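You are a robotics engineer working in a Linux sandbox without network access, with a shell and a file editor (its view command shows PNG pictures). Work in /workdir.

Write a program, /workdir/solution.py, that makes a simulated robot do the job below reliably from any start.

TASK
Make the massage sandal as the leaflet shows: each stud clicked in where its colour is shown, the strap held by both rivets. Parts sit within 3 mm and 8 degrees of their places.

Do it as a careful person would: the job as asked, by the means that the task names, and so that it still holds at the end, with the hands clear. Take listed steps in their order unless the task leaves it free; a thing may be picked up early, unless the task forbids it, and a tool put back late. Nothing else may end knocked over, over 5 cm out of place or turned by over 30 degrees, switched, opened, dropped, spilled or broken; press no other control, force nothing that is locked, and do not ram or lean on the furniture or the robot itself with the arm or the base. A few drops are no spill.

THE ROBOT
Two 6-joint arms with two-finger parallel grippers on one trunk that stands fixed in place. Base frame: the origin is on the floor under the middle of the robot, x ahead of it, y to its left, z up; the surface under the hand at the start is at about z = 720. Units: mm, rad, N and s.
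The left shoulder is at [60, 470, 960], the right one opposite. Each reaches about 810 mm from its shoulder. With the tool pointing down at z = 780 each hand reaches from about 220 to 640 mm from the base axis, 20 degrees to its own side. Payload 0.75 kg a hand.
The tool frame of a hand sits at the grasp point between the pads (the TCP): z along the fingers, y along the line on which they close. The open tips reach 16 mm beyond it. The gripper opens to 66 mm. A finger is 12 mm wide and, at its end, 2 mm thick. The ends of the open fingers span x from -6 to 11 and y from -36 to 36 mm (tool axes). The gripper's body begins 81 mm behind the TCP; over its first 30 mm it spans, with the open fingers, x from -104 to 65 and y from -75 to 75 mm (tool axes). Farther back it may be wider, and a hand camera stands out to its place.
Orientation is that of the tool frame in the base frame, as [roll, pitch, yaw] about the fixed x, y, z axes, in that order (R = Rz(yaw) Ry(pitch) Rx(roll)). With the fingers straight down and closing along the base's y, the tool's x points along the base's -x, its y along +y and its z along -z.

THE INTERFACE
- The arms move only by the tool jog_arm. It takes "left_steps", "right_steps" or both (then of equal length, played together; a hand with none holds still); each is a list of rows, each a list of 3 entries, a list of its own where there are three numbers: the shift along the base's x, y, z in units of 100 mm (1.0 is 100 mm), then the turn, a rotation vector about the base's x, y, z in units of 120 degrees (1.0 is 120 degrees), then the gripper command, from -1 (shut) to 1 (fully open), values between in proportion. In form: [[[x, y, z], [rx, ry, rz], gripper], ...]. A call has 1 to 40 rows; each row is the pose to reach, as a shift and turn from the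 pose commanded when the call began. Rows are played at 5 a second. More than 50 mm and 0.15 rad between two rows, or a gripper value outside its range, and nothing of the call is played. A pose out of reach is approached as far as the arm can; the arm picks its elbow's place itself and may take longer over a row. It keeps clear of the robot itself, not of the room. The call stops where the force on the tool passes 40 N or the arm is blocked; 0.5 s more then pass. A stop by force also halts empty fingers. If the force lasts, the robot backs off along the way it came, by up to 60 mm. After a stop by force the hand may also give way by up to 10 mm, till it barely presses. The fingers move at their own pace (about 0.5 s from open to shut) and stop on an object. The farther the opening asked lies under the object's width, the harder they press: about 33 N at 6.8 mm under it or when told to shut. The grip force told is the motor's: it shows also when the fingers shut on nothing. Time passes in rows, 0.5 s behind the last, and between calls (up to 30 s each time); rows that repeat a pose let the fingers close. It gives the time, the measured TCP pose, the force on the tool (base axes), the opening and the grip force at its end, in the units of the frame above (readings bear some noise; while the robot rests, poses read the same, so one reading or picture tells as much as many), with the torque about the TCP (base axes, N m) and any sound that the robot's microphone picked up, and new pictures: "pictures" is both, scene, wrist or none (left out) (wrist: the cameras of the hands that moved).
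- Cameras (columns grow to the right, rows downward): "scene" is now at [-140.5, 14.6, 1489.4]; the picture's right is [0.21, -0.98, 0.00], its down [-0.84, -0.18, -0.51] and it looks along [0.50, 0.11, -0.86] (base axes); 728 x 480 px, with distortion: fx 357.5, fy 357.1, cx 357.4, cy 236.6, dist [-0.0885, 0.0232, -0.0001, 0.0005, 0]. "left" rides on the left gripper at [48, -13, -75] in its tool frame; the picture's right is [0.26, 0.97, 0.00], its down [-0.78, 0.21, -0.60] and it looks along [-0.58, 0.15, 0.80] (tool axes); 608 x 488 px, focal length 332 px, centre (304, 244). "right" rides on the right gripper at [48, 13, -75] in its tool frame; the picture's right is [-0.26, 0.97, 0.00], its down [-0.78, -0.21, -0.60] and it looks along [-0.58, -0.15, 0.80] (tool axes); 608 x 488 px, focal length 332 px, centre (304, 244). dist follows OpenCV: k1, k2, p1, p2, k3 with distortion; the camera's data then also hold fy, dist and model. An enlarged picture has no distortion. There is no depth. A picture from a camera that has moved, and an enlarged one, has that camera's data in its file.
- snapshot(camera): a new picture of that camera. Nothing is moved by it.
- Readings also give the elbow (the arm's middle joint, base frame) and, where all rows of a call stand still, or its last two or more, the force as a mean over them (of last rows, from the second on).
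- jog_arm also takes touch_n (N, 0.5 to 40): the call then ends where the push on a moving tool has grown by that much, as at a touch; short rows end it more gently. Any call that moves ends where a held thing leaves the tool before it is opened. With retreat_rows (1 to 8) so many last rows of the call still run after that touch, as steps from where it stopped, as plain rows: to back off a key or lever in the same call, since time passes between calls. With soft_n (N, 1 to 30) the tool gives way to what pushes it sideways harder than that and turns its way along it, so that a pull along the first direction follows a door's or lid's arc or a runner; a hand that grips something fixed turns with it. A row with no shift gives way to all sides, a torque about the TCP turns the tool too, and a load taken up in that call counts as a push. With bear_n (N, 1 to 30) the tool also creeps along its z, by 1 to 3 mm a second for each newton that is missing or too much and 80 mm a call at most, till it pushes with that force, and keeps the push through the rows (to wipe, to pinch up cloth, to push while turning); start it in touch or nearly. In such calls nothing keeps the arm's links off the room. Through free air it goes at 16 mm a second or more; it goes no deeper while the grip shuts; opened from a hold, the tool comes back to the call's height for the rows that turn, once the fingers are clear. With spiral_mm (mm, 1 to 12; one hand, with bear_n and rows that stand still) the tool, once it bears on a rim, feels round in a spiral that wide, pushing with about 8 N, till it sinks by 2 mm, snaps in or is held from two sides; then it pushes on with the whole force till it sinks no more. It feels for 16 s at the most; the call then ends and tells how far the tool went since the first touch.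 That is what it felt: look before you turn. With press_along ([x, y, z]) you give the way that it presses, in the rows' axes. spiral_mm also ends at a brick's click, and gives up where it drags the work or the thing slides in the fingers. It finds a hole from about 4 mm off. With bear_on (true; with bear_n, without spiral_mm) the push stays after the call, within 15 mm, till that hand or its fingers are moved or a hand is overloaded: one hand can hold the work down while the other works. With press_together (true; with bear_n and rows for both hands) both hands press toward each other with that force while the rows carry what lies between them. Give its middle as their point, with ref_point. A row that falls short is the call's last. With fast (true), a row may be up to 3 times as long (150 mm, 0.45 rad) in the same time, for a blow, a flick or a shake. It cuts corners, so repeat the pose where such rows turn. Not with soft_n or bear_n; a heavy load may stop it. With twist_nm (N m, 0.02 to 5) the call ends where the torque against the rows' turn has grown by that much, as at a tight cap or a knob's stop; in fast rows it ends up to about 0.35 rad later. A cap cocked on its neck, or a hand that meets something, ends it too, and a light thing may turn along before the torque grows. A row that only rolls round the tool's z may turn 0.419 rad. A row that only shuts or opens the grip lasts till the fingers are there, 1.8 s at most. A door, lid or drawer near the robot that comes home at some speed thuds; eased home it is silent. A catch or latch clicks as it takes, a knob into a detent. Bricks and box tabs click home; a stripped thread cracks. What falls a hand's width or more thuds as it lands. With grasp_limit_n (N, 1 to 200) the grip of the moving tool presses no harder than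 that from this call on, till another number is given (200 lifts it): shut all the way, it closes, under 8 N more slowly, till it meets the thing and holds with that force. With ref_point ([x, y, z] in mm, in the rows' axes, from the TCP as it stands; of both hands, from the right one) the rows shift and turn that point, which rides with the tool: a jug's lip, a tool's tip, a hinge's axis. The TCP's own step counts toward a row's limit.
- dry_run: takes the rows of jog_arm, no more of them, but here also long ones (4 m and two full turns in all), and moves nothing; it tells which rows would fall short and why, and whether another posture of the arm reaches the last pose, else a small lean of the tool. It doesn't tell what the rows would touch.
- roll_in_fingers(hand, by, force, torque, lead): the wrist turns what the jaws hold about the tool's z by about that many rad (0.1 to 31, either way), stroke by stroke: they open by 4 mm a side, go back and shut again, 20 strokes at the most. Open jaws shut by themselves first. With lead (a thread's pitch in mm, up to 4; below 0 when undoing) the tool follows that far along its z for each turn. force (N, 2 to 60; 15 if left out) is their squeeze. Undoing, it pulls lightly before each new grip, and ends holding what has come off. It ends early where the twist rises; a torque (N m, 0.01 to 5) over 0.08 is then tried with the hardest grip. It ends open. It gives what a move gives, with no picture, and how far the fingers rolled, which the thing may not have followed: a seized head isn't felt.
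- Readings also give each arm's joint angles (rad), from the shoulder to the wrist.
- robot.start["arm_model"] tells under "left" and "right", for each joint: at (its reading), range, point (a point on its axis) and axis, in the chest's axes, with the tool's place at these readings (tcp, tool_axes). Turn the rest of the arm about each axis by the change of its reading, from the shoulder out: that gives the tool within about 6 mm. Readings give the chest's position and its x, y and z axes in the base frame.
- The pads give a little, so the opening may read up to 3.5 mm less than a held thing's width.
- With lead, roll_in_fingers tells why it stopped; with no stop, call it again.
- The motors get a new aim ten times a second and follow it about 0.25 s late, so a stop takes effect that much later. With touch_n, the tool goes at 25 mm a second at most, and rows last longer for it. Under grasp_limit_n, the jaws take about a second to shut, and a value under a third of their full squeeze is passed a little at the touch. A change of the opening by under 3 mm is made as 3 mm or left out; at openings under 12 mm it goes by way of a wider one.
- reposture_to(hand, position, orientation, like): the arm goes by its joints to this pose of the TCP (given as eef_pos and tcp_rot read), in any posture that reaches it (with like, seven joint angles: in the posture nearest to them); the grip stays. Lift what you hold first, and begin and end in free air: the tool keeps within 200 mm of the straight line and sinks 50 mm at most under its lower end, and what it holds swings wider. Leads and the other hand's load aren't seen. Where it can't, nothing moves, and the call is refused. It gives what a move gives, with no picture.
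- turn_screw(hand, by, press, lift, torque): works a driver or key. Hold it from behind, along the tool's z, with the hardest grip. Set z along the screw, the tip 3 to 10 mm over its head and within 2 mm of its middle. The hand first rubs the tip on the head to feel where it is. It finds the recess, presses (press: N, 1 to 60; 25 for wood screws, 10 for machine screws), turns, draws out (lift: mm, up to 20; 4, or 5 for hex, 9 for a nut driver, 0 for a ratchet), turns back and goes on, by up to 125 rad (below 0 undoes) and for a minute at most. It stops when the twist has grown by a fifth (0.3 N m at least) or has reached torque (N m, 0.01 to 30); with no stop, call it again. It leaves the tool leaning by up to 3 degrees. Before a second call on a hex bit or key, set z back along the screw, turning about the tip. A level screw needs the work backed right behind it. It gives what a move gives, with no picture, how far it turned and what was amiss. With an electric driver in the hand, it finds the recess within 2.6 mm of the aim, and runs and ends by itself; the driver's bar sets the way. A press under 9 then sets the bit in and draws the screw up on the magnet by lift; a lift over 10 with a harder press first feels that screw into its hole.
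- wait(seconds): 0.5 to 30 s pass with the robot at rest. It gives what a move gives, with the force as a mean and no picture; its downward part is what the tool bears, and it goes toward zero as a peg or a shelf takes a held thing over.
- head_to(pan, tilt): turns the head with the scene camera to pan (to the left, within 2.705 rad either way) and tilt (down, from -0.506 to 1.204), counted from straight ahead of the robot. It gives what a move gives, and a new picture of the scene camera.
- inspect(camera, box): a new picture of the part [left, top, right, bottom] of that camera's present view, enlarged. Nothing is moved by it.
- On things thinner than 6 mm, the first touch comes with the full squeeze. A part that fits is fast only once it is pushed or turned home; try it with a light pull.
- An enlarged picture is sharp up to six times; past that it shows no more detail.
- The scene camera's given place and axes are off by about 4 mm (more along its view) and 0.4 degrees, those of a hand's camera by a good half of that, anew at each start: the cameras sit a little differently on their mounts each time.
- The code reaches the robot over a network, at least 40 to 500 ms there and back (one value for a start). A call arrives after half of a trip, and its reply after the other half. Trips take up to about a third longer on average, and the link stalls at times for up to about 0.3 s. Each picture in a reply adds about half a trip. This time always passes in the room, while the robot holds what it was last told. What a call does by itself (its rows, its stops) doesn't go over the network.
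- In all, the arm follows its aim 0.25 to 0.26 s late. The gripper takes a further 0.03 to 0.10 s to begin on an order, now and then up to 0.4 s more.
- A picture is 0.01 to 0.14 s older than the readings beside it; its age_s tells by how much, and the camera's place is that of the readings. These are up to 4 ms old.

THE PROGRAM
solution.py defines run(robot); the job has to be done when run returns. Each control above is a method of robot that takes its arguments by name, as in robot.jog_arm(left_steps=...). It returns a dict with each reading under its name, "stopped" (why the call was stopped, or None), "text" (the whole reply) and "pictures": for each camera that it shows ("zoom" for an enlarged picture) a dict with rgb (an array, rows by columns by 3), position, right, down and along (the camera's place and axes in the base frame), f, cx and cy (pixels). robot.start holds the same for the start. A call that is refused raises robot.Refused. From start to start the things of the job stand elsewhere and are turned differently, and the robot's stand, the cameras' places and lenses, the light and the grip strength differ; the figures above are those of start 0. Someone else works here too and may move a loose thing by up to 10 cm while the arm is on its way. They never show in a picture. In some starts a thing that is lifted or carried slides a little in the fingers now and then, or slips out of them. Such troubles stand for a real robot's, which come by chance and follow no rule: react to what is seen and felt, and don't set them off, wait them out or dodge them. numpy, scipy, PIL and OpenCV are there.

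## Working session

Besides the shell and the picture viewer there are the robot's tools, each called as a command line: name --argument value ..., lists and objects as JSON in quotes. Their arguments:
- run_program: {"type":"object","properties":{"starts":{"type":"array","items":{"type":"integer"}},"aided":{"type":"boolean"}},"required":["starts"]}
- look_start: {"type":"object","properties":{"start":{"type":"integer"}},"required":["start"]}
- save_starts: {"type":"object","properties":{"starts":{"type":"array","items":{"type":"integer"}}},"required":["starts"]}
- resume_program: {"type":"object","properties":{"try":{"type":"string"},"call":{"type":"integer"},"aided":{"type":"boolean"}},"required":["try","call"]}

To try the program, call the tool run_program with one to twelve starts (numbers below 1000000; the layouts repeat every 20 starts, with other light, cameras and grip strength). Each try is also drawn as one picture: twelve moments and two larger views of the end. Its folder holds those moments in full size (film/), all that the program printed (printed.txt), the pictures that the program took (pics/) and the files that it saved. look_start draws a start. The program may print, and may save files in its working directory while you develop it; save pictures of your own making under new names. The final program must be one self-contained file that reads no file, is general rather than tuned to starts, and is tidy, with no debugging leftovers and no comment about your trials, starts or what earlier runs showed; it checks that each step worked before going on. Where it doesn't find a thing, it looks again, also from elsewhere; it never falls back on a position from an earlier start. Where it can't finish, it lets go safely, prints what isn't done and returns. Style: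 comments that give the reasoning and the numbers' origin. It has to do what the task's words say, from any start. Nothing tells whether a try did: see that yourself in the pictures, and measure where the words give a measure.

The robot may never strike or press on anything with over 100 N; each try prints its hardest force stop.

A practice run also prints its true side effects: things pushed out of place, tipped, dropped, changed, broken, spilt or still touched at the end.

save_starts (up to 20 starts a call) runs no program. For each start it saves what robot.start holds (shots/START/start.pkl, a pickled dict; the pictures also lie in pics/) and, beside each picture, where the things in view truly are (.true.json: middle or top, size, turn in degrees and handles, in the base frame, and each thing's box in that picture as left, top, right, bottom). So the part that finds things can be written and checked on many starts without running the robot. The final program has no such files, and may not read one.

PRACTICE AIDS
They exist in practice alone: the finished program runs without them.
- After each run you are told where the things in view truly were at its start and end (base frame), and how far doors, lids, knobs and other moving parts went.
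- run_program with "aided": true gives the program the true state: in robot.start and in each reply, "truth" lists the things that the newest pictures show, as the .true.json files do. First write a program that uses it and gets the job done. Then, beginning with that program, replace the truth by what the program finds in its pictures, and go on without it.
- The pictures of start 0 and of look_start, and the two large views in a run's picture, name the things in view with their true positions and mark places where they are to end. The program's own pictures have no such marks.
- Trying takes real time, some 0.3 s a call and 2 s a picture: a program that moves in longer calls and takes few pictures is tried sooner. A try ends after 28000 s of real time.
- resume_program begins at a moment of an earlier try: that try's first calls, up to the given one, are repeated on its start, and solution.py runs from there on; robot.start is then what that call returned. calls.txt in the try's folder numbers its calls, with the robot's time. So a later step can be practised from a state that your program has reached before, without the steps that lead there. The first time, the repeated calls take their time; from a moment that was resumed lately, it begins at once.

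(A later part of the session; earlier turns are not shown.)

```bash
cd /workdir; wc -l src/*.py; cat src/e_plan.py
```

```text
    87 src/a_geom.py
   115 src/a_kit.py
   507 src/b_vision.py
   403 src/c_arm.py
   430 src/d_world.py
   440 src/e_plan.py
   568 src/f_skills.py
   213 src/g_main.py
    66 src/z_dev.py
  2829 total


# ---------------------------------------------------------------- planning
HOVER = 45.0


class Ground:
    """What the hand must keep clear of: the chart of heights, grown sideways by margins."""

    MARGINS = (0, 2, 4, 8, 16)

    def __init__(self, heights, doubt):
        self.doubt, self.random = doubt, np.random.default_rng(doubt)
        self.charts = np.array([cv2.dilate(heights, cv2.getStructuringElement(cv2.MORPH_ELLIPSE, (m + 1, m + 1)))
                                for m in self.MARGINS])

    def gap(self, points, margin=4):
        return points[..., 2] - self.charts[(margin, *Chart.index(points))]

    def tightness(self, arm, position, axes, opening):
        """0 if the hand has room to spare, 2 if it is tight, 6 if it may graze, else infinite.

        The tips may all but touch. Farther up, allowance is made for a hand that truly is
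        2 or 3 mm lower and turned by 2 or 3 degrees."""
        points, far = hand_points(arm.side, round(opening))
        points, margin = position + points @ axes.T, (far > 20).astype(int) + (far > 60)
        for more, needed, tightness in ((0, 0.04 * far - 1, np.inf), (1, np.minimum(0.2 * far - 1.5, 2 + 0.035 * far), 6),
                                        (2, np.minimum(0.3 * far - 2, 3 + 0.055 * far), 2)):
            if np.any(self.gap(points, margin + more) < needed):
                return tightness
        return 0

    def cost(self, arm, position, axes, opening, tightest=2, force=5):
        """How awkward it is to come down to this pose, and to bear down there with this force."""
        slack = arm.slack(position, axes)
        if slack > 0:
            slack = min(slack, arm.slack(position + approach(axes) * HOVER, axes))
        if slack > 0 and position[0] < 400:
            # To bear down, the soft shoulder's aim has to lead by about 0.004 rad a newton.
            slack *= not arm.meets_plinth(arm.joints_for(position, axes) + np.eye(6)[1] * 0.004 * force, 12)
        tightness = self.tightness(arm, position, axes, opening) if slack > 0 else np.inf
        if tightness > tightest:
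            return np.inf
        # After failures chance has a say, so that the same way is not tried again and again.
        return 5 * max(0, 1 - slack / 0.35) ** 2 + tightness + min(self.doubt, 3) * self.random.random()

    def hover(self, arm, position, axes, opening):
        """A place over this pose where the hand is safe before its camera has told where it truly is."""
        position = position + approach(axes) * HOVER
        return position + UP * max(0, 14 - self.gap(position + arm.bulk(opening) @ axes.T).min())


def approach(axes):
    """The way to a place from which the hand comes down, for each mm of height.

    From straight above, the camera of a leaning hand would have the goal at its picture's edge."""
    way = UP - axes[:, 2]
    return way / way[2]


def hold_angle(axes, axis):
    """The angle from the fingers to the stem, above 0 toward the camera's side."""
    return np.arctan2(axes[:, 0] @ axis, axes[:, 2] @ axis)


def hold_point(angle):
    """Where in the tool frame the head's underside should be at this hold angle."""
    axis = np.array([np.sin(angle), 0, np.cos(angle)])
    if abs(angle) > 1.0:        # only to lay it down anew: the head's middle 3.5 mm within the pads
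        return TIP - UP * 3.5 + axis * Shape.wall / 2
    # The pads cover the head's side, but end 2.8 mm short of its underside, so that
    # they are clear of the sole when the stud is home.
    share = np.clip(angle / 0.87, -1, 1)
    return TIP + [TIP_HALF * share, 0, 0] + axis * (2.8 + TIP_HALF * (1 - abs(share)) * abs(axis[0]))


def lowest_tip(position, axes):
    """The height of the fingertips' lower corner at this pose of the tool."""
    return position[2] + axes[2] @ TIP - TIP_HALF * abs(axes[2, 0])


def held_to_set_in(arm):
    """Whether the hand holds its part by the head, with the stem free and about ahead."""
    return arm.load[1][2, 2] > 0.45 and abs(arm.load[1][1, 2]) < 0.12 and arm.width > 2 * PIN + 2


# How to grip a part: the tool's axes, the part's origin in the tool frame, the width
# between the pads when they hold it, and their opening before that.
Grasp = collections.namedtuple('Grasp', 'cost arm axes point width opening', defaults=(None,) * 5)


def cheapest(options, nothing=Grasp(np.inf)):
    """The option whose first entry, its cost, is least."""
    return min(options, key=lambda option: option[0], default=nothing)


# A hold on the strap: its pose in the tool frame, and its width between the pads.
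Hold = collections.namedtuple('Hold', 'cost load width')


def arch_hold(side, tilt):
    """The jaws are on the two edges of the arch's top.

    Nearly upright, the hand's camera sees most of both seams, and the studs before and behind."""
    axes = ry(np.arctan(SLOPE)) @ lean(side * np.pi / 2, tilt)
    top = arch(np.mean(BAND), np.array([np.pi / 2]), 2)[0]
    return Hold(4 * abs(tilt - 0.12), ((3, 0, 1) - axes.T @ top, axes.T), np.ptp(BAND))


def foot_hold(v, end, side, tilt):
    """The jaws are across one end of a foot. So a toppled strap can be swung up."""
    axes = lean(np.pi * (end * side > 0), tilt * side)
    return Hold(5, (TIP - UP * 8 - axes.T @ (24 + 27 * end, v, FOOT / 2), axes.T), 2 * FOOT_HALF)


def tool_for(pose, load):
    """The tool's pose at which a thing that is held like load has this pose."""
    axes = pose[1] @ load[1].T
    return pose[0] - axes @ load[0], axes


STRAP_HOLDS = [arch_hold(side, tilt) for side in (1, -1) for tilt in (-0.3, -0.1, 0.1, 0.3, 0.5)]
RESCUE_HOLDS = ([arch_hold(side, tilt) for side in (1, -1) for tilt in (-0.8, -0.55, 0.8)]
                + [foot_hold(*way) for way in itertools.product((39, -39), (1, -1), (1, -1), (0.65, 0.9, 1.15, 2.0, 2.3))])
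AZIMUTHS = np.radians(np.arange(0, 360, 15))
# The hand's body touches the table beyond about -42 and 54 degrees. A stud that lies
# flat is thus picked at one end of this range and set in at the other.
TILTS = np.radians([-40, -30, -20, -10, 0, 10, 20, 30, 40, 50])
HOLD_RANGE = np.radians([-44, 56])


class Planner:
    """Chooses arms, grasps, holes and places by trying all and adding up their awkwardness."""

    def __init__(self, world, arms, without, doubt):
        self.world, self.arms = world, arms
        self.ground = Ground(world.heights(without), doubt)
        self.known = {}

    def feasible(self, centre, grasps, tightest=2, extra=0):
        """Those of these grasps that an arm can reach on a part at this place, each with its whole cost."""
        for grasp, arm in itertools.product(grasps, self.arms):
            if norm((centre - arm.shoulder)[:2]) < 760:
                position = centre - grasp.axes @ grasp.point
                cost = self.ground.cost(arm, position, grasp.axes, grasp.opening, tightest)
                if cost < np.inf:
                    cost += 4 * sum(norm(place - position) < 15 and norm(turn_vector(axes.T @ grasp.axes)) < 0.25
                                    for place, axes in self.world.missed)
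                    yield grasp._replace(cost=grasp.cost + cost + extra, arm=arm)

    def grasps(self, part, tilts=TILTS):
        """All ways to grip a part across its head with level jaws."""
        azimuths = AZIMUTHS if abs(part.axis[2]) > 0.95 else azimuth_of(part.axis) + np.array([0, np.pi])
        width, found = 2 * part.shape.radius, []
        for azimuth, tilt in itertools.product(azimuths, tilts):
            axes = lean(azimuth, tilt)
            point = hold_point(hold_angle(axes, part.axis))
            # On a small head that lies flat, the tips' lower corner meets the board first.
            point -= axes[2] * max(0, part.level - lowest_tip(part.centre - axes @ point, axes))
            found.append(Grasp(0.3 * abs(tilt), None, axes, point, width, width + 13))
        return self.feasible(part.centre, found)

    def cramped_grasps(self, part):
        """Ways to grip a part that lies close to something: by head or stem with the jaws
        rolled about it, askew, or from end to end. They open less, and serve only to lay it elsewhere."""
        shape, axis = part.shape, part.axis
        azimuths = AZIMUTHS if abs(axis[2]) > 0.95 else azimuth_of(axis) + np.array([0, np.pi])
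        holds = [(1 + 4 * abs(roll), turn(axis * roll) @ heading(azimuth + np.pi / 2), along, width)
                 for azimuth in azimuths for roll in (0, 0.2, -0.2, 0.4, -0.4)[:1 if abs(axis[2]) > 0.95 else 5]
                 for along, width in ((-shape.wall / 2, 2 * shape.radius), (0.75 * shape.stem, 2 * PIN))]
        if abs(axis[2]) < 0.5:
            holds += [(2, side * axis, (shape.stem - shape.height) / 2, shape.stem + shape.height) for side in (1, -1)]
        if abs(axis[2]) < 0.7:
            holds += [(2.5 + 3 * abs(skew), jaws, -shape.wall / 2, round(np.ptp(shape.at(part.centre, axis)[0] @ jaws)))
                      for azimuth in azimuths for skew in (0.3, -0.3, 0.6, -0.6, 0.9, -0.9)
                      for jaws in [heading(azimuth + np.pi / 2 + skew)]]
        found = []
        for (cost, jaws, along, width), tilt, (depth, play) in itertools.product(holds, TILTS, ((3, 10), (2, 6))):
            axes = lean(azimuth_of(jaws) - np.pi / 2, tilt)
            axes = turn_onto(axes[:, 1], jaws) @ axes
            # The fingers widen by 20 degrees; on the stem they must lean away from the head by as much.
            if along < 0.5 * shape.stem or abs(hold_angle(axes, axis)) > 1.88:
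                found.append(Grasp(cost + 0.3 * abs(tilt) + (10 - play) / 2, None, axes,
                                   TIP - UP * depth - axes.T @ axis * along, width, width + play))
        # From afar it may seem some mm nearer to its neighbour than it is.
        away = max(CIRCLE, key=lambda way: self.ground.gap(part.centre + way * 8 + CIRCLE * 14, 0).clip(max=0).sum())
        return [grasp for shift in (0, 3, 6, 9)[:2 + self.ground.doubt]
                for grasp in self.feasible(part.centre + away * shift, found, 6, 1.5 * shift)]

    def setting(self, arm, kind, angle):
        """The best way to set in a stud that is held at this angle: cost, hole and azimuth."""
        key = arm.name, kind, round(angle, 2)
            world, best = self.world, (np.inf, None, None)
            for k in world.open_holes(kind) if HOLD_RANGE[0] < angle < HOLD_RANGE[1] else ():
                seat = world.on_sole(world.seat(k))
                own, other = (norm((seat - arm.shoulder * (1, s, 1))[:2]) for s in (1, -1))
                # Far holes come first, while no stud stands before them; each arm keeps to
                # its end; and past 15 degrees the camera sees the stem under the head.
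                extra = (0.01 * (world.sole[0][0] + 120 - seat[0]) + 0.003 * (own - other + 400)
                         + 4 * max(0, 0.3 - angle) + 3 * max(0, angle - 0.7))
                if within(world.on_board(rectangle(*np.outer(BOARD_HALF, (-1, 1)))), seat) < 0:
                    extra += 6      # pressing here would tip the sole over the board's edge
                for azimuth in AZIMUTHS:
                    axes = lean(azimuth, angle)
                    cost = self.ground.cost(arm, seat - axes @ hold_point(angle), axes,
                                            2 * SHAPES[kind].radius + 7, force=35)
                    best = cheapest([best, (cost + extra, k, azimuth)])
            self.known[key] = best

    def direct(self, part, tilts=TILTS):
        """The best grasp after which the part can be set in at once. It ends up a little straighter than planned."""
        return cheapest(g._replace(cost=g.cost + self.setting(g.arm, part.kind, 0.94 * hold_angle(g.axes, part.axis))[0])
                        for g in self.grasps(part, tilts))

    def places(self, kind):
        """Free places on the board and ways to lie there that allow a direct grasp, best first."""
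            grid = box(np.arange(-100, 101, 25), np.arange(-275, 276, 25), (BOARD,)).reshape(9, -1, 3)
            costs, parts = np.full((*grid.shape[:2], 12), np.inf), {}
            for cell in np.ndindex(costs.shape):
                spot = self.world.on_board(grid[cell[:2]])
                if self.ground.gap(spot + CIRCLE * 10).min() > -1:
                    parts[cell] = Part(kind, spot, -UP, BOARD).rest(heading(AZIMUTHS[2 * cell[2]]), BOARD)
                    costs[cell] = self.direct(parts[cell], TILTS[[0, -1]]).cost
            # It lands up to 10 mm off and may roll, so the places round should do too, and the edge be far.
            bad = np.pad(np.isinf(costs), 1, constant_values=True)[..., 1:-1] * 1.0
            costs += bad[2:, 1:-1] + bad[:-2, 1:-1] + bad[1:-1, 2:] + bad[1:-1, :-2]
            costs += np.maximum(70 - (BOARD_HALF - np.abs(grid[..., :2])).min(2, keepdims=True), 0) / 30
            self.known[kind] = sorted(((costs[cell], part) for cell, part in parts.items() if costs[cell] < np.inf),
                                      key=lambda option: option[0])
        return self.known[kind]

    def laying(self, arm, kind, point, axis, opening, origin):
        """The best way to lay down a part that is held so and lay like origin: cost and the tool's pose."""
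        leans = []
        for tilt in TILTS:
            along = lean(0, tilt) @ axis
            # Let go from 30 degrees it still falls onto its side, more surely if its stem is the lower end.
            if -0.55 < along[2] < 0.5:
                leans.append((max(-4 * along[2], 8 * along[2]) + 0.3 * abs(tilt), tilt, along))
        best = (np.inf, None, None)
        for extra, tilt, along in sorted(leans, key=lambda option: option[0])[:2]:
            height = BOARD + SHAPES[kind].rest_height(along)
            for later, part in self.places(kind):
                if later + extra > best[0]:
                    break
                axes = lean(azimuth_of(part.axis) - azimuth_of(along), tilt)
                position = np.r_[part.centre[:2], height] - axes @ point
                way = norm(part.centre - origin.centre)
                cost = later + extra + 0.004 * way + 6 * (way < 20 and part.axis @ origin.axis > 0.95)
                best = cheapest([best, (cost + self.ground.cost(arm, position + UP * 2, axes, opening), position, axes)])
        return best

    def relay(self, part):
        """The best grasp after which the part can be laid down better."""
        best = Grasp(np.inf)
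        for grasps in (self.grasps, self.cramped_grasps):
            tried = set()
            for g in sorted(grasps(part), key=lambda g: g.cost):
                axis = g.axes.T @ part.axis
                key = g.arm, g.width, *np.round(axis, 1)
                if key not in tried and g.cost < best.cost:
                    tried.add(key)
                    cost = self.laying(g.arm, part.kind, g.point, axis, g.opening, part)[0]
                    best = cheapest([best, g._replace(cost=g.cost + cost)])
            if best.cost < 11 and not self.ground.doubt:
                break
        return best

    def strap_cost(self, arm, pose, load):
        return self.ground.cost(arm, *tool_for(pose, load), FULL_OPENING, force=20)

    def strap_aside(self, arm, load):
        """The best place to set the strap down out of the way, and take it from later: cost and pose."""
        world, best = self.world, (np.inf, None)
        if 'aside' not in self.known:
            # The table beside the board's ends is bare. It ends 35 mm before the board does.
            spots = world.on_board(box((-65, -25, 15, 60), (-500, -450, -400, 400, 450, 500), (TABLE,)))
            if world.studs_in() or self.ground.doubt > 1:       # on the board it can pass from arm to arm
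                spots = np.r_[spots, world.on_board(box(range(-85, 90, 34), range(-135, 140, 30), (BOARD,)))]
            things = np.array([part.middle for part in world.parts] + [world.sole[0]])
            # From 15 degrees it falls onto its pegs. One that is upside down gets only as far as its edge.
            stances = [(extra, ry(pitch), -min(piece.at(0, ry(pitch))[:, 2].min() for piece in STRAP))
                       for extra, pitch in ((0, 0), (4, 0.25), (4, -0.25), (15, np.pi / 2))]
            self.known['aside'] = sorted((
                (extra + 6 * np.exp(-norm(things - spot) / 90).sum() + 0.003 * norm(spot - world.sole[0]),
                 (spot + UP * lift - rz(yaw) @ axes @ STRAP_MIDDLE * (1, 1, 0), rz(yaw) @ axes))
                for spot in spots if self.ground.gap(spot + CIRCLE * 45).min() > -1
                for yaw in AZIMUTHS[::2] for extra, axes, lift in stances), key=lambda option: option[0])
        for cost, pose in self.known['aside']:
            if cost < best[0]:
                cost += self.strap_cost(arm, pose, load)
            if cost < best[0] and world.studs_in() and pose[1][2, 2] > 0.5:
                cost += min(self.strap_grasp(pose, False)[0], 20)
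            best = cheapest([best, (cost, pose)])
        return best

    def strap_grasp(self, pose, aside):
        """The best hold on the strap, to set it aside or on the sole: cost, arm and hold."""
        best = (np.inf, None, None)
        for hold, arm in itertools.product(STRAP_HOLDS + RESCUE_HOLDS * aside, self.arms):
            cost = hold.cost + self.strap_cost(arm, pose, hold.load)
            if cost < best[0]:
                cost += self.strap_aside(arm, hold.load)[0] if aside else self.strap_cost(arm, self.world.sole, hold.load)
            best = cheapest([best, (cost, arm, hold)])
        return best

    def pressing(self, top):
        """The best way to press on a dome with shut fingers: cost, arm, point of the tool and its axes."""
        found = []
        for arm, azimuth, tilt in itertools.product(self.arms, AZIMUTHS, TILTS[2:]):
            axes, point = lean(azimuth, tilt), TIP + (TIP_HALF * np.clip(tilt / 0.3, -1, 1), 0, 0)
            found.append((self.ground.cost(arm, top - axes @ point, axes, 0, force=45) + 4 * abs(tilt), arm, point, axes))
        return cheapest(found)

    def viewpoint(self, point, distance, arms):
        """An arm and a pose whose camera looks nearly straight down on a point ahead of the fingers."""
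        found = []
        for arm, azimuth, tilt in itertools.product(arms, AZIMUTHS[::2], np.radians([-30, -15, 0, 15, 30])):
            axes = lean(azimuth, tilt)
            position = point - axes[:, 2] * distance
            sight = point - position - axes @ arm.lens.origin
            cost = (self.ground.cost(arm, position, axes, 40) + 3 * angle_between(sight, -UP)
                    + 0.2 * np.abs(arm.joints_for(position, axes) - arm.joints())[3:].max()
                    + 0.004 * norm(point - arm.shoulder))
            found.append((cost, arm, position, axes))
        return cheapest(found)

    def lookout(self, arm, position, axes):
        """A place near this one from which the hand's camera sees enough marks of the sole."""
        rows, found = self.world.marks()[0], []
        marks = self.world.on_sole(rows[:, :3])
        covers = [Hull(arm.lens, points) for points in [finger_hull(side, arm.width) for side in (1, -1)]
                  + [piece.at(*arm.load) for piece in pieces_of(arm.kind)]]
        for shift in np.r_[np.zeros((1, 3)), CIRCLE[::4] * 30, CIRCLE[::3] * 60]:
            place = self.ground.hover(arm, position + shift, axes, arm.width)
            pixels = arm.lens.project((marks - place) @ axes)
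            seen = arm.lens.inside(pixels, 35) & np.all([cover.outside(pixels) > 30 for cover in covers], 0)
            rays = place + axes @ arm.lens.origin - marks
            rays = marks + rays / norm(rays[:, :2])[:, None] * (rows[:, 3] + np.arange(4, 100, 5)[:, None])[..., None]
            seen &= self.ground.gap(rays, 0).min(0) > -3
            if not shift.any() or arm.slack(place, axes) > 0 and not arm.meets_plinth(arm.joints_for(place, axes), 15):
                found.append((norm(shift) / 70 - min(seen.sum(), 4), place))
        return cheapest(found)[1]

    def route(self, arm, goal):
        """Joint angles up to the goal. Where the hand would come near things, the shoulder lifts it."""
        start, points = arm.joints(), arm.bulk(max(arm.opening, arm.read('grip_width')))
        path = np.linspace(start, goal, int(np.abs((goal - start) * (20, 16, 12, 8, 8, 5)).max()) + 2)
        lifts = np.zeros(len(path))
        for k, q in enumerate(path):
            while lifts[k] < 0.8:
                position, axes = arm.forward(q - np.eye(6)[1] * lifts[k])
                if self.ground.gap(position - arm.offset + points @ axes.T).min() > (13 if k in (0, len(path) - 1) else 25):
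                    break
                lifts[k] += 0.02
        numbers = np.arange(len(path))
        path[:, 1] -= (lifts - 0.025 * np.maximum(np.abs(numbers - numbers[:, None]) - 1, 0)).max(1)
        return [*path, goal]


# The sole slides, and a stud spins in its hole. Pulled by a stud, the sole follows like a
# trailer; how readily it turns depends on the radius of gyration of its support (mm).
GYRATION = (60.0, 95.0)


def trail(yaw, lever, step, gyration):
    """The sole's yaw after a short step of the stud at lever. Places are complex numbers here."""
    return yaw + (np.conj(lever * np.exp(1j * yaw)) * step).imag / (gyration ** 2 + abs(lever) ** 2)


def strain(arm, places, pointing):
    """By about how many mm an arm is short of having its tips at these places of the sole, pointing so.

    It counts the reach, the wrist's range, and the plinth, from which the tips of a leaning hand keep 150 mm."""
    line = np.c_[places.real, places.imag, np.full(len(places), SOLE + 5)] - pointing * (HAND + TIP[2]) - arm.shoulder
    reach = norm(line)[:, None]
    rise = UP - line * line[:, 2:] / reach ** 2
    forearm = line / 2 - rise / norm(rise)[:, None] * np.sqrt(np.maximum(FOREARM ** 2 - reach ** 2 / 4, 0))
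    bend = np.arccos((forearm * pointing).sum(1) / norm(forearm))
    return np.max([0 * bend, reach[:, 0] - 588, 200 * (LOWEST[4] + 0.05 - bend), 200 * (bend + 0.05 - HIGHEST[4]),
                   PLINTH_FRONT + 30 + 160 * np.maximum(pointing[..., 0], 0) - places.real], 0)


def sole_cost(world, arms, places, yaws):
    """How badly the sole would lie at each of these poses."""
    holes = places[:, None] + np.exp(1j * yaws)[:, None] * (HOLES[:, 0] + 1j * HOLES[:, 1])
    near, far = np.sort([np.abs(holes - complex(*arm.shoulder[:2])) for arm in arms], 0)
    local = (holes - complex(*world.board[0][:2])) * np.exp(-1j * azimuth_of(world.board[1][:, 0]))
    # A part needs about 38 mm to the sole, here taken as 190 mm between two half circles, to be gripped.
    parts = np.array([complex(*part.middle[:2]) for part in world.parts if part.level < SOLE])
    parts = (parts - places[:, None]) * np.exp(-1j * yaws)[:, None]
    cost = (np.maximum(48 + 38 - np.abs(parts - np.clip(parts.real, -100, 90)), 0) ** 2).sum(1) / 15 ** 2
    # The arch leaves room for a hand with a rivet only on the heel's side, up to 40 degrees
    # outward and 20 inward. The hand leans by 50 or 40 degrees, as it does to pick the rivet.
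    for k in world.open_holes('brass'):
        cost += np.min([strain(arm, holes[:, k], np.c_[np.sin(tilt) * np.c_[np.cos(way), np.sin(way)], 0 * way - np.cos(tilt)])
                        for arm in arms for tilt, skew in ((0.87, 0.7), (0.87, 0.2), (0.87, -0.35), (0.7, 0.35), (0.7, -0.35))
                        for way in [yaws - skew * np.sign(HOLES[k, 1])]], 0) / 2
    # If no part can pass from arm to arm, a hole for it has to come to the arm that reaches it.
    for part in world.parts if world.stranded else ():
        shoulder = min((arm.shoulder for arm in arms), key=lambda shoulder: norm(shoulder - part.middle))
        own = np.abs(holes[:, world.open_holes(part.kind)] - complex(*shoulder[:2]))
        cost += np.maximum(own.min(1, initial=900) - 570, 0) / 10 * (part.kind != 'brass' or world.studs_in())
    # Pointing down, a hand reaches 585 mm from its shoulder; tilted, it reaches about 700.
    return (cost + (np.maximum(near - 530, 0) ** 2).mean(1) / 30 ** 2
            + np.maximum(near.max(1) - 585, 0) ** 2 / 25 ** 2 + (np.maximum(far - 620, 0) ** 2).mean(1) / 70 ** 2
            + (np.maximum(np.abs(local.real) - BOARD_HALF[0] + 15, 0) ** 2).max(1) / 12 ** 2)


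def plan_tow(world, arms, k, grasp, heights, guess=(0, 0, 0)):
    """As many pulls as guessed, on the stud in hole k, that bring the sole to a better pose: gain and pulls.

    Random pulls are played through with the trailer's law; the best breed the next round."""
    random = np.random.default_rng(k)
    blocked = cv2.distanceTransform((heights > BOARD + 3).astype(np.uint8), cv2.DIST_L2, 3)
    free = cv2.distanceTransform((heights <= BOARD + 3).astype(np.uint8), cv2.DIST_L2, 3)
    trouble = np.maximum(14 - (free - blocked) * Chart.cell, 0) ** 2 / 100
    lever = complex(*HOLES[k, :2])
    edge = np.r_[SOLE_EDGE, (SOLE_EDGE + np.roll(SOLE_EDGE, 1, 0)) / 2] @ [1, 1j, 0] - lever

    def outcome(pulls, gyration):
        pin = np.full(len(pulls), complex(*world.on_sole(HOLES[k])[:2]))
        yaw, worst = np.full(len(pulls), azimuth_of(world.sole[1][:, 0])), 0
        for step in np.repeat(pulls.T / 4, 4, 0):
            yaw, pin = trail(yaw, lever, step, gyration), pin + step
            rim = pin[:, None] + edge * np.exp(1j * yaw)[:, None]
            worst = np.maximum(worst, trouble[Chart.index(np.dstack([rim.real, rim.imag]))].max(1)
                               + strain(grasp.arm, pin, grasp.axes[:, 2]) ** 2 / 20)
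        return sole_cost(world, arms, pin - lever * np.exp(1j * yaw), yaw) + 2 * worst + 0.003 * np.abs(pulls).sum(1)

    best = np.outer((1, 0), guess).astype(complex)
    for scatter, count in ((70, 900), (30, 400), (14, 300), (6, 200)):
        noise = random.normal(0, scatter, (count, len(guess), 2)) @ [1, 1j]
        pulls = np.r_[best, best[random.integers(len(best), size=count)] + noise * (random.random(noise.shape) < 0.7)]
        costs = np.mean([outcome(pulls, gyration) for gyration in GYRATION], 0)
        best = pulls[np.argsort(costs)[:12]]
    return outcome(np.zeros((1, 3), complex), GYRATION[0])[0] - costs.min(), best[0]
```

```bash
cd /workdir; cat src/g_main.py
```

```text
# ---------------------------------------------------------------- the job
# Thirteen parts, each laid down anew once or twice on the way, take about 40 steps.
MOST_STEPS, MOST_FAILURES = 90, 12
PANS = (0.0, 0.2, -0.2)


class Job(Hands):
    """Does the leaflet's steps in their order, and looks at the kit anew before each move."""

    def __init__(self, robot):
        super().__init__(robot)
        self.tows = 0

    def work(self):
        idle = 0
        for _ in range(MOST_STEPS):
            checkpoint(self)  #DEV
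            if self.is_done() and self.attempt(self.look) and self.is_done():
                break
            clicked, worked = len(self.world.clicked), self.attempt(self.step)
            idle = 0 if len(self.world.clicked) > clicked else idle + 1
            # Steps that work and yet lead to no click for long go round in a circle.
            if worked and idle < 6:
                self.failures = 0
                continue
            self.failures += 1
            for arm in self.arms:
                self.attempt(self.retreat, arm)
            if self.failures > MOST_FAILURES:
                break
        for arm in self.arms:
            if arm.kind and not self.attempt(self.put_down, arm):
                self.attempt(self.set_down_here, arm)
            self.attempt(self.park, arm)
        self.report()

    @staticmethod
    def attempt(action, *arguments):
        """Whether an action worked. A picture that shows nothing can also leave a fit without data."""
        try:
            action(*arguments)
        except (Failed, ValueError, IndexError, cv2.error) as failure:
            print('Did not work:', failure)
            log('FAILED', failure if isinstance(failure, Failed) else traceback.format_exc())  #DEV
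            return False
        return True

    def is_done(self):
        return self.world.clicked == {*STUDS, *RIVETS}

    def report(self):
        world = self.world
        missing = collections.Counter(KINDS[k] for k in (*STUDS, *RIVETS) if k not in world.clicked)
        left = ['%d %s part(s) not clicked in' % (count, kind) for kind, count in missing.items()]
        left += ['a %s part was pressed hard but did not click' % KINDS[k] for k in self.silent & world.clicked]
        left += ['the strap is not on the sole'] * (not world.strap_seated)
        print('Not done: ' + '; '.join(left) if left else 'Done: ten studs and both rivets have clicked in.')
        log('END', left)  #DEV

    def look(self):
        for arm in self.arms:
            self.park(arm)
            for _ in range(3):
                if arm.calibrated or arm.calibrate():
                    break
                # Its fingers may show better against another ground.
                arm.line(arm.pose()[0] + (40, -60 * arm.side, 0))
            arm.calibrated = True
            self.park(arm)
        # When things keep going wrong, the head looks from another side.
        self.world.aim_head(PANS[self.failures // 2 % 3])
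        self.world.survey(self.failures)

    def step(self):
        """Does the next thing to do."""
        world = self.world
        self.look()
        loaded = [arm for arm in self.arms if arm.kind]
        if loaded:
            self.use(loaded[0])
        elif self.strap_in_the_way() and within(world.on_sole(SOLE_EDGE), world.strap[0] + world.strap[1] @ STRAP_MIDDLE) > -20:
            self.fetch_strap()
        elif world.filled - world.clicked:
            self.press_home(min(world.filled - world.clicked))
        elif world.clicked and self.tows < 5 and self.improve_sole():
            return
        elif not world.studs_in():
            self.fetch(('red', 'yellow', 'blue'))
        elif not world.strap_seated:
            self.fetch_strap()
        else:
            self.fetch(('brass',))

    def strap_in_the_way(self):
        """Whether it is loose on the board."""
        world = self.world
        return (world.strap is not None and not world.strap_seated
                and abs((world.strap[0] - world.board[0]) @ world.board[1][:, 1]) < BOARD_HALF[1])

    def fetch_strap(self):
        """Picks the strap: for the sole once the studs are in, and else to set it aside."""
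        planner, strap, cost = self.planner('strap'), self.world.strap, np.inf
        if strap is None:
            raise Failed('the strap is not in sight')
        if self.world.studs_in():
            cost, arm, hold = planner.strap_grasp(strap, False)
        if cost == np.inf:
            cost, arm, hold = planner.strap_grasp(strap, True)
        if cost == np.inf:
            raise Failed('the strap is out of reach')
        log('PICK STRAP', arm.name, cost, hold.load[1][2], hold.width)  #DEV
        self.pick_strap(arm, hold)
        self.use(arm)

    def best_tow(self, *without):
        """The gain of the best way to tow the sole, and its hole, grasp and pulls."""
        world, plans = self.world, []
        heights = world.heights(('sole', *without))
        for k in world.clicked & set(STUDS):
            grasps = list(self.planner(k, *without).grasps(world.seated_part(k), TILTS[3:8]))
            for arm in self.arms:
                grasp = cheapest(g for g in grasps if g.arm is arm)
                if grasp.cost < np.inf:
                    gain, pulls = plan_tow(world, self.arms, k, grasp, heights)
                    plans.append((gain - 0.3 * grasp.cost, k, grasp, pulls))
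        log('tow?', without, [(round(float(p[0]), 1), p[2].arm.name, p[1]) for p in plans])  #DEV
        return max(plans, key=lambda p: p[0], default=(0,))

    def improve_sole(self):
        """Tows the sole to where both arms reach it well, if that gains enough."""
        world = self.world
        place, yaw = complex(*world.sole[0][:2]), azimuth_of(world.sole[1][:, 0])
        log('sole cost', sole_cost(world, self.arms, np.array([place]), np.array([yaw])))  #DEV
        if world.strap_seated and not self.failures or sole_cost(world, self.arms, np.array([place]), np.array([yaw])) < 2:
            return False
        gain, *plan = self.best_tow()
        if self.strap_in_the_way() and not world.studs_in() and self.best_tow('strap')[0] > gain + 1.5:
            self.fetch_strap()
        elif gain > 1.5:
            self.tows += 1
            self.tow(*plan)
        else:
            return False
        return True

    def fetch(self, kinds):
        """Picks the part that is best taken next, and uses it."""
        world = self.world
        unknown = [part for part in world.parts if part.axis is None and part.failures < 2 + self.failures]
        for part in sorted(unknown, key=lambda part: part.middle[1]):
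            try:
                self.examine(part)
            except Failed as failure:
                log('FAILED', failure)  #DEV
                part.failures += 1
        if world.filled - world.clicked:
            return
        options = []
        for part in world.parts:
            if part.axis is None or not world.open_holes(part.kind):
                continue
            urgent = world.on_the_brink(part)
            if part.kind in kinds or urgent:
                planner = self.planner(part)
                grasp = planner.direct(part)
                if grasp.cost > 8 and (world.clicked or self.failures or urgent):
                    relay = planner.relay(part)
                    grasp = cheapest([grasp, relay._replace(cost=relay.cost + 3)])
                # A hand that leans far needs room, so such parts go in while the sole is empty.
                options.append((grasp.cost - 5 * (bool(world.clicked) and part.axis[2] > -0.9) - 30 * urgent, part, grasp))
        log('options', [(o[1].kind[:2], round(float(o[0]), 1)) for o in options])  #DEV
        cost, part, grasp = cheapest(options, (np.inf, None, None))
        if (cost > 14 or self.failures > 2) and self.strap_in_the_way() and (world.clicked or cost == np.inf):
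            return self.fetch_strap()
        world.stranded = cost == np.inf
        if world.stranded:
            world.parts = []        # one may have been taken for something else, so all are examined anew
            raise Failed('no part that is still needed can be taken')
        log('PICK', grasp.arm.name, part.kind, part.centre, part.axis, 'tool', grasp.axes[:, 2], 'angle', np.degrees(hold_angle(grasp.axes, part.axis)), 'width', grasp.width, grasp.opening)  #DEV
        self.pick(part, grasp)
        self.use(grasp.arm)

    def use(self, arm):
        """Sets what the hand holds in its place, or else puts it down so that it can be taken better."""
        world, planner = self.world, self.planner(arm.kind)
        arm.tries += 1
        if arm.tries < 4 and arm.kind == 'strap':
            if world.studs_in() and arm.width > 30 and planner.strap_cost(arm, world.sole, arm.load) < np.inf:
                return self.seat_strap(arm)
        elif arm.tries < 4 and held_to_set_in(arm) and (arm.kind != 'brass' or world.strap_seated):
            # A stem has play for 3 degrees in its hole, which helps at the edge of the arm's reach.
            for slant in (0, 0.06, -0.06):
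                cost, k, azimuth = planner.setting(arm, arm.kind, hold_angle(np.eye(3), arm.load[1][:, 2]) + slant)
                log('USE', arm.kind, np.degrees(hold_angle(np.eye(3), arm.load[1][:, 2])), cost, k, azimuth)  #DEV
                if cost < np.inf:
                    return self.set_in(arm, k, azimuth, slant)
        self.put_down(arm)

    def put_down(self, arm):
        if arm.kind == 'strap':
            cost, pose = self.planner('strap').strap_aside(arm, arm.load)
        else:
            cost, *pose = self.planner().laying(arm, arm.kind, arm.load[0], arm.load[1][:, 2], arm.width + 10, self.picked)
        if cost == np.inf:
            raise Failed('there is no place for the %s' % arm.kind)
        log('LAY', arm.kind, cost, pose[0], pose[1] @ arm.load[1][:, 2], pose[1][:, 2])  #DEV
        self.put_strap(arm, pose) if arm.kind == 'strap' else self.lay(arm, *pose)


def run(robot):
    Job(robot).work()
```

```bash
cd /workdir; sed -n 1,300p src/f_skills.py
```

```text
# ---------------------------------------------------------------- skills
def nearest_blob(view, part, hidden, reach):
    """The patch of a part's colour nearest to where the part should be, if one is within reach (mm)."""
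    blobs = find_blobs(view, part.kind, view.scale(part.middle), hidden)
    return cheapest([(reach, None)] + [(norm(b.middle - view.project(part.middle)) / b.scale, b) for b in blobs])[1]


class Hands:
    """What the arms can do with the kit. A skill that does not work raises Failed."""

    def __init__(self, robot):
        self.link = Link(robot)
        self.arms = [Arm(self.link, name) for name in ('left', 'right')]
        self.world = World(self.link)
        self.failures = 0       # since the last step that worked
        self.silent = set()     # holes whose part was pressed on without a click
        self.doubted = set()    # holes whose part seemed not to stand in them
        self.picked = None      # the part that was picked last, as it lay

    def planner(self, *without, doubt=0):
        for arm in self.arms:
            arm.forget_correction()
        return Planner(self.world, self.arms, without, self.failures + doubt)

    # -------------------------------------------------------- getting about
    def park(self, arm):
        """Beside its own shoulder a hand hides nothing from the scene camera or the other hand.

        With a load it waits low over the bench instead, so that nothing can slip to the floor."""
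        if not arm.parked:
            place = (400.0, 620 * arm.side, 870) if arm.kind else (230.0, 640 * arm.side, 1000)
            goal = arm.inverse(np.array(place), lean(0.8 * arm.side, 0))
            arm.follow([goal] if self.world.sole is None else self.planner().route(arm, goal))
            arm.parked = True

    def travel(self, arm, position, axes, planner):
        for other in self.arms:
            if other is not arm:
                self.park(other)
        arm.forget_correction()
        arm.follow(planner.route(arm, arm.joints_for(position, axes)))
        log('    arrived', arm.name, arm.pose()[0] - position, np.degrees(turn_vector(arm.pose()[1] @ axes.T)))  #DEV
        if norm(arm.pose()[0] - position) > 10:
            arm.line(position, axes)

    def retreat(self, arm):
        """After a failure: lets go of what is not to be carried, and rises."""
        if not arm.parked:
            if not arm.kind and arm.opening == 0:
                arm.let_go(4)
            if arm.pose()[0][2] < SOLE + 130:
                arm.rise(45)

    def set_down_here(self, arm):
        """The last resort for a load: at the waiting place the bench is bare."""
        self.park(arm)
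        position, axes = arm.pose()
        arm.line(position + UP * (TABLE + 15 - (position + arm.bulk(arm.width) @ axes.T)[:, 2].min()))
        arm.bear(3, 4)
        arm.let_go(8)
        arm.rise(45)

    # -------------------------------------------------------- looking with a hand
    def blob_of(self, arm, part):
        """A part's whole patch in an enlarged picture of the hand's camera."""
        point, width = part.middle, 110
        for _ in range(2):
            view = arm.look_at(point, width)
            blob = nearest_blob(view, part, arm.fingers(), width)
            if not blob:
                dump('noblob', view)  #DEV
                width = 170
                continue
            if view.inside(blob.rim, 3).all():
                return blob
            point = view.origin + view.ray(blob.middle) * view.depth(point)
        raise Failed('a %s part is not where it was' % part.kind)

    def examine(self, part):
        """Looks at a part from above to learn what it is and how it rests."""
        world, planner = self.world, self.planner(doubt=part.failures)
        cost, arm, position, axes = planner.viewpoint(part.middle, 100, [a for a in self.arms if not a.kind])
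        if cost == np.inf:
            raise Failed('a %s part is out of reach' % part.kind)
        arm.opening = 40
        self.travel(arm, position, axes, planner)
        blob = self.blob_of(arm, part)
        # Seen from straight above, brass may be as bright as plastic; then size and shape decide.
        fits = [(*blob.identify(kind, resting_axes(), blob.view.depth(part.middle), 20), kind)
                for kind in SHAPES if TINTS[kind] == TINTS[part.kind]]
        flaw, centre, axis, part.kind = min(fits, key=lambda fit: fit[0] + 0.4 * (fit[3] != blob.kind(part.kind))
                                            + abs(fit[1][2] - part.middle[2]) / 50)
        log('    kinds', [(f[3], round(float(f[0]), 2)) for f in fits], blob.kind(part.kind))  #DEV
        dump('examine %s %.2f' % (part.kind, flaw), blob.view, part.shape.at(centre, axis))  #DEV
        if flaw > 2.5:
            raise Failed('what looked like a %s part is none' % part.kind)
        if abs(axis[2]) > 0.95 or abs(axis[2]) < 0.2:
            axis = unit(axis * ((0, 0, 1) if abs(axis[2]) > 0.5 else (1, 1, 0)))
        level = world.level_under(part.middle, blob.on_wood())
        sunk = level > BOARD and axis[2] == -1
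        part.rest(axis, level, part.shape.stem * sunk)
        log('examine', part.kind, flaw, part.centre, axis, level, 'seen-off', centre - part.centre, truth(self.link, part.kind, part.centre))  #DEV
        for k in world.open_holes(part.kind) if axis[2] == -1 else ():
            off = norm(np.cross(world.seated_part(k).middle - part.middle, unit(part.ray)))
            if off < 7 and (k in STUDS or world.strap_seated):
                world.parts.remove(part)
                world.filled.add(k)

    def sight_part(self, arm, part, first, touching=False):
        """Corrects the arm's pose by a part, and the part's heading by what is seen.

        Fingertips that touch what it lies on tell its distance better than its size does."""
        shape, blob = part.shape, self.blob_of(arm, part) if first else None
        view = blob.view if first else arm.look_at(part.middle, 55)

        def fit(centre, axis):
            return trace([view], shape.pieces, (centre, axes_along(axis)), centre,
                         np.r_[np.full(3, 4 if first else 1.5), 0.04, 0.04, 1e-3], arm.fingers(), (2.5, 1.5, 0.8, 0.4, 0.3))

        fits = [] if first else [fit(part.centre, part.axis)]
        if not first and fits[0][2].sum() < 0.75 * fits[0][1].sum():    # play in the joints can shift the hand by 6 mm
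            blob = nearest_blob(view, part, arm.fingers(), 14)
        if blob:
            centre = blob.align(shape, part.axis, view.depth(part.middle), 12 if first else 3)
            fits.append(fit(*blob.fit(shape, centre, part.axis, 4 if first else 2, 0.06)))
            if fits[-1][2].sum() < 0.75 * fits[-1][1].sum():    # where it mirrors wood, a part loses its colour
                fits.append(fit(view.origin + view.ray(blob.middle) * view.depth(part.middle) + part.centre - part.middle,
                                part.axis))
        (centre, axes), shown, good = max(fits, key=lambda f: f[2].sum())
        dump('part', view, arm.fingers())  #DEV
        log('    part', centre - part.centre, axes[:, 2], shown, good)  #DEV
        if shown.sum() < 30 and not first:      # the fingers hide it
            return
        if good.sum() < max(0.25 * shown.sum(), 15):
            raise Failed('the %s part does not look as it should' % part.kind)
        seen, true = centre - axes[:, 2] * 4, part.centre - part.axis * 4
        if touching: log('    TOUCH', part.kind, unit(seen - view.origin)[2], seen[2] - (lowest_tip(*arm.pose()) + true[2] - part.level), arm.read('force'))  #DEV
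        if touching and unit(seen - view.origin)[2] < -0.6:
            seen = view.on_level(view.project(seen), lowest_tip(*arm.pose()) + true[2] - part.level)
        arm.correct(seen, true)
        if abs(part.axis[2]) < 0.95:
            part.axis = rz(azimuth_of(axes[:, 2]) - azimuth_of(part.axis)) @ part.axis

    def sight_held(self, arm, view=None):
        """Finds how a part sits in the fingers. They centre it, but it may slide and swing."""
        shape, (centre, axes) = SHAPES[arm.kind], arm.held()
        view = view or arm.look_at(centre + axes[:, 2] * 2, 50)
        tool = arm.pose()[1]
        near = arm.fingers([-arm.side])
        fits = []
        # Seen end on, with its stem hidden, only a large swing shows.
        end_on = angle_between(centre - view.origin, axes[:, 2]) < 0.35
        for swing in (0, 0.5, -0.5) if end_on else (0, 0.25, -0.25, 0.5, -0.5):
            angle = hold_angle(tool, axes[:, 2]) + swing
            middle = arm.place_of((arm.load[0] - arm.load[1][:, 2] * 5) * (1, 0, 1))
            start = tool @ ry(angle)
            fits.append(trace([view], shape.pieces, (middle + start[:, 2] * 5, start), middle,
                              (1.5, 0.3, 1.5, *((0.003, 0.003) if end_on else (0.025, 0.12)), 1e-3), near, (2.5, 1.5, 0.8, 0.4, 0.3)))
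            # Swung toward the camera or away from it, its outline is much the same. A swing has to show clearly.
            pose, shown, good = max(fits, key=lambda f: f[2].sum() - 25 * angle_between(f[0][1][:, 2], axes[:, 2]))
            if good.sum() > 0.88 * shown.sum():
                break
        # Its size tells its distance only to a millimetre or two, so that stays unless it has moved.
        old, new = centre + axes[:, 2] * shape.stem, pose[0] + pose[1][:, 2] * shape.stem
        kept = view.origin + (new - view.origin) * view.depth(old) / view.depth(new)
        log('    depth free-kept', view.depth(new) - view.depth(old), 'moved', norm(kept - old), angle_between(axes[:, 2], pose[1][:, 2]))  #DEV
        if norm(kept - old) < 1.5 and angle_between(axes[:, 2], pose[1][:, 2]) < 0.12:
            pose = pose[0] + kept - new, pose[1]
        arm.set_held(pose)
        dump('held', view, near)  #DEV
        log('    held', arm.load[0], np.degrees(hold_angle(tool, pose[1][:, 2])), arm.load[1][1, 2], shown, good, len(fits))  #DEV
        if good.sum() < 0.25 * shown.sum():
            raise Failed('the %s part in the hand does not look as it should' % arm.kind)

    def sight_sole(self, arm, local, first, close=None):
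        """Corrects the arm's pose by the holes and studs round a point of the sole."""
        world, point, view = self.world, self.world.on_sole(local), arm.look()
        marks, pieces = world.marks()
        hidden = arm.fingers() + [piece.at(*arm.held()) for piece in pieces_of(arm.kind)]

        def fit(pose):
            return trace([view] + [close] * bool(close), pieces, pose, pose[0] + pose[1] @ local,
                         np.repeat((1.5, 0.015), 3), hidden, (2, 1.2, 0.6, 0.4))

        fits = [] if first else [fit(world.sole)]
        if first or fits[0][2].sum() < 0.55 * fits[0][1].sum():
            spots = find_spots(view, 2 * int(7 * view.scale(point)) + 1, hidden)
            pose, seen = match_spots(view, spots, marks, world.sole, point, np.repeat((8, 0.05) if first else (4, 0.03), 3))
            log('    spots', len(spots), [int(m) for m in seen])  #DEV
            # Any two spots fit some pose. They count only if the rims bear them out.
            fits += [f for f in [fit(pose)] if len(seen) > 2 or len(seen) == 2 and f[2].sum() > 0.6 * f[1].sum()]
        if not fits:
            dump('nosole', view, dots=spots)  #DEV
            raise Failed('the sole is not where it was')
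        pose, shown, good = max(fits, key=lambda f: f[2].sum())
        dump('sole', view, hidden[:2])  #DEV
        log('    sole', pose[0] + pose[1] @ local - point, np.degrees(turn_vector(pose[1] @ world.sole[1].T)), shown.sum(), good.sum())  #DEV
        if shown.sum() < 70 and good.sum() < 30 and not first:      # the hand hides it
            return
        if good.sum() < max(0.4 * shown.sum(), 25):
            raise Failed('the sole does not look as it should')
        arm.correct(pose[0] + pose[1] @ local, point, world.sole[1] @ pose[1].T)

    def come_over_sole(self, arm, local, position, axes, planner):
        """Goes to hover over a pose of the tool, by way of a place that has a good view of the sole."""
        lookout, above = planner.lookout(arm, position, axes), planner.ground.hover(arm, position, axes, arm.width)
        self.travel(arm, lookout, axes, planner)
        self.sight_sole(arm, local, True)
        if norm(lookout - above) > 10:
            arm.line(np.r_[above[:2], max(above[2], lookout[2])], axes)

    # -------------------------------------------------------- studs and rivets
    def grip(self, part, grasp, planner):
        """Comes down over a part, looking as it goes, and shuts the fingers on it."""
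        arm, axes, point, planned = grasp.arm, grasp.axes, grasp.point, part.axis
        # A small head that lies flat slips from under tips that are 2 mm too high, so they feel for the board.
        touching = lowest_tip(part.centre - axes @ point, axes) < part.level + 1

        def aligned():
            return rz(azimuth_of(part.axis) - azimuth_of(planned)) @ axes

        def miss():
            return norm((part.centre - arm.place_of(point)) @ aligned() * (1, 0.5, 0.8))

        arm.opening = grasp.opening
        self.travel(arm, planner.ground.hover(arm, part.centre - axes @ point, axes, arm.opening), axes, planner)
        self.sight_part(arm, part, True)
        arm.bring(point, part.centre + UP * 14, aligned(), 3, pace=15)
        self.sight_part(arm, part, False)
        for attempt in range(3):
            arm.line(part.centre + UP * 7 - aligned() @ point, aligned(), pace=15)
            for height in (3.5, 0):
                if not arm.blocked():
                    arm.ease(point, part.centre + UP * height)
            if touching:
                arm.bear(2, 1.2)
            self.sight_part(arm, part, False, touching)
            if miss() > 2.5 and not touching and not arm.blocked():
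                arm.ease(point, part.centre)
                self.sight_part(arm, part, False)
            if miss() > 0.9 and not touching and not arm.blocked():
                arm.ease(point, part.centre)
            log('    grip miss', (part.centre - arm.place_of(point)) @ aligned(), arm.blocked())  #DEV
            # A finger that has come down on a neighbour gets no lower next time either.
            good = miss() < (3.5 if arm.blocked() and attempt else 1.4 + 0.8 * attempt)
            if arm.blocked():
                arm.let_off()
            if good:
                break
        else:
            raise Failed('the fingers do not get round a %s part' % part.kind)
        arm.set_held((part.centre, axes_along(part.axis)))
        arm.load[0][1] -= (arm.load[0] - arm.load[1][:, 2] * 4 - point + axes.T @ planned * 4)[1]      # the jaws centre it
        arm.set_opening(0)
        arm.width = arm.read('grip_width')
        state(arm, 'shut')  #DEV
        # The pads give, so the opening reads up to 3.5 mm less than the part is wide.
        if not -4 < arm.width - grasp.width < 1.5:
            raise Failed('the fingers missed a %s part' % part.kind)

    def pick(self, part, grasp):
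        arm = grasp.arm
        try:
            self.grip(part, grasp, self.planner(part))
        except Failed:
            self.world.missed.append((part.centre - grasp.axes @ grasp.point, grasp.axes))
            raise
        finally:
            self.world.parts.remove(part)       # whatever came of it, it may have moved
        arm.kind, arm.tries, self.picked = part.kind, 0, part
        level = arm.pose()[0][2]
        for _ in range(3):
            arm.rise(45)
            if arm.pose()[0][2] > level + 20:
                break
            arm.give_way()      # pushed sideways, a stem jams in the rack
            state(arm, 'JAMMED')  #DEV
        if held_to_set_in(arm):
            self.sight_held(arm)

    def lay(self, arm, position, axes):
        """Lays the part in the hand down on the board."""
        self.travel(arm, position + UP * 45, axes, self.planner())
        arm.bring(np.zeros(3), position + UP * 8, axes, 3, pace=15)
        arm.bear(3, 2.4)
        state(arm, 'laid %.1f' % (arm.pose()[0] - position)[2])  #DEV
        arm.let_go(4)
        arm.rise(45)

    def set_in(self, arm, k, azimuth, slant):
        """Puts the part in the hand into hole k, leaning toward the azimuth, and presses it home."""
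        world, shape, planner = self.world, SHAPES[arm.kind], self.planner()
        mouth, clicks, planned = world.on_sole(world.seat(k)), self.link.clicks, arm.load[1][:, 2]

        def tip():
            return arm.load[0] + arm.load[1][:, 2] * shape.stem

        def upright():
```

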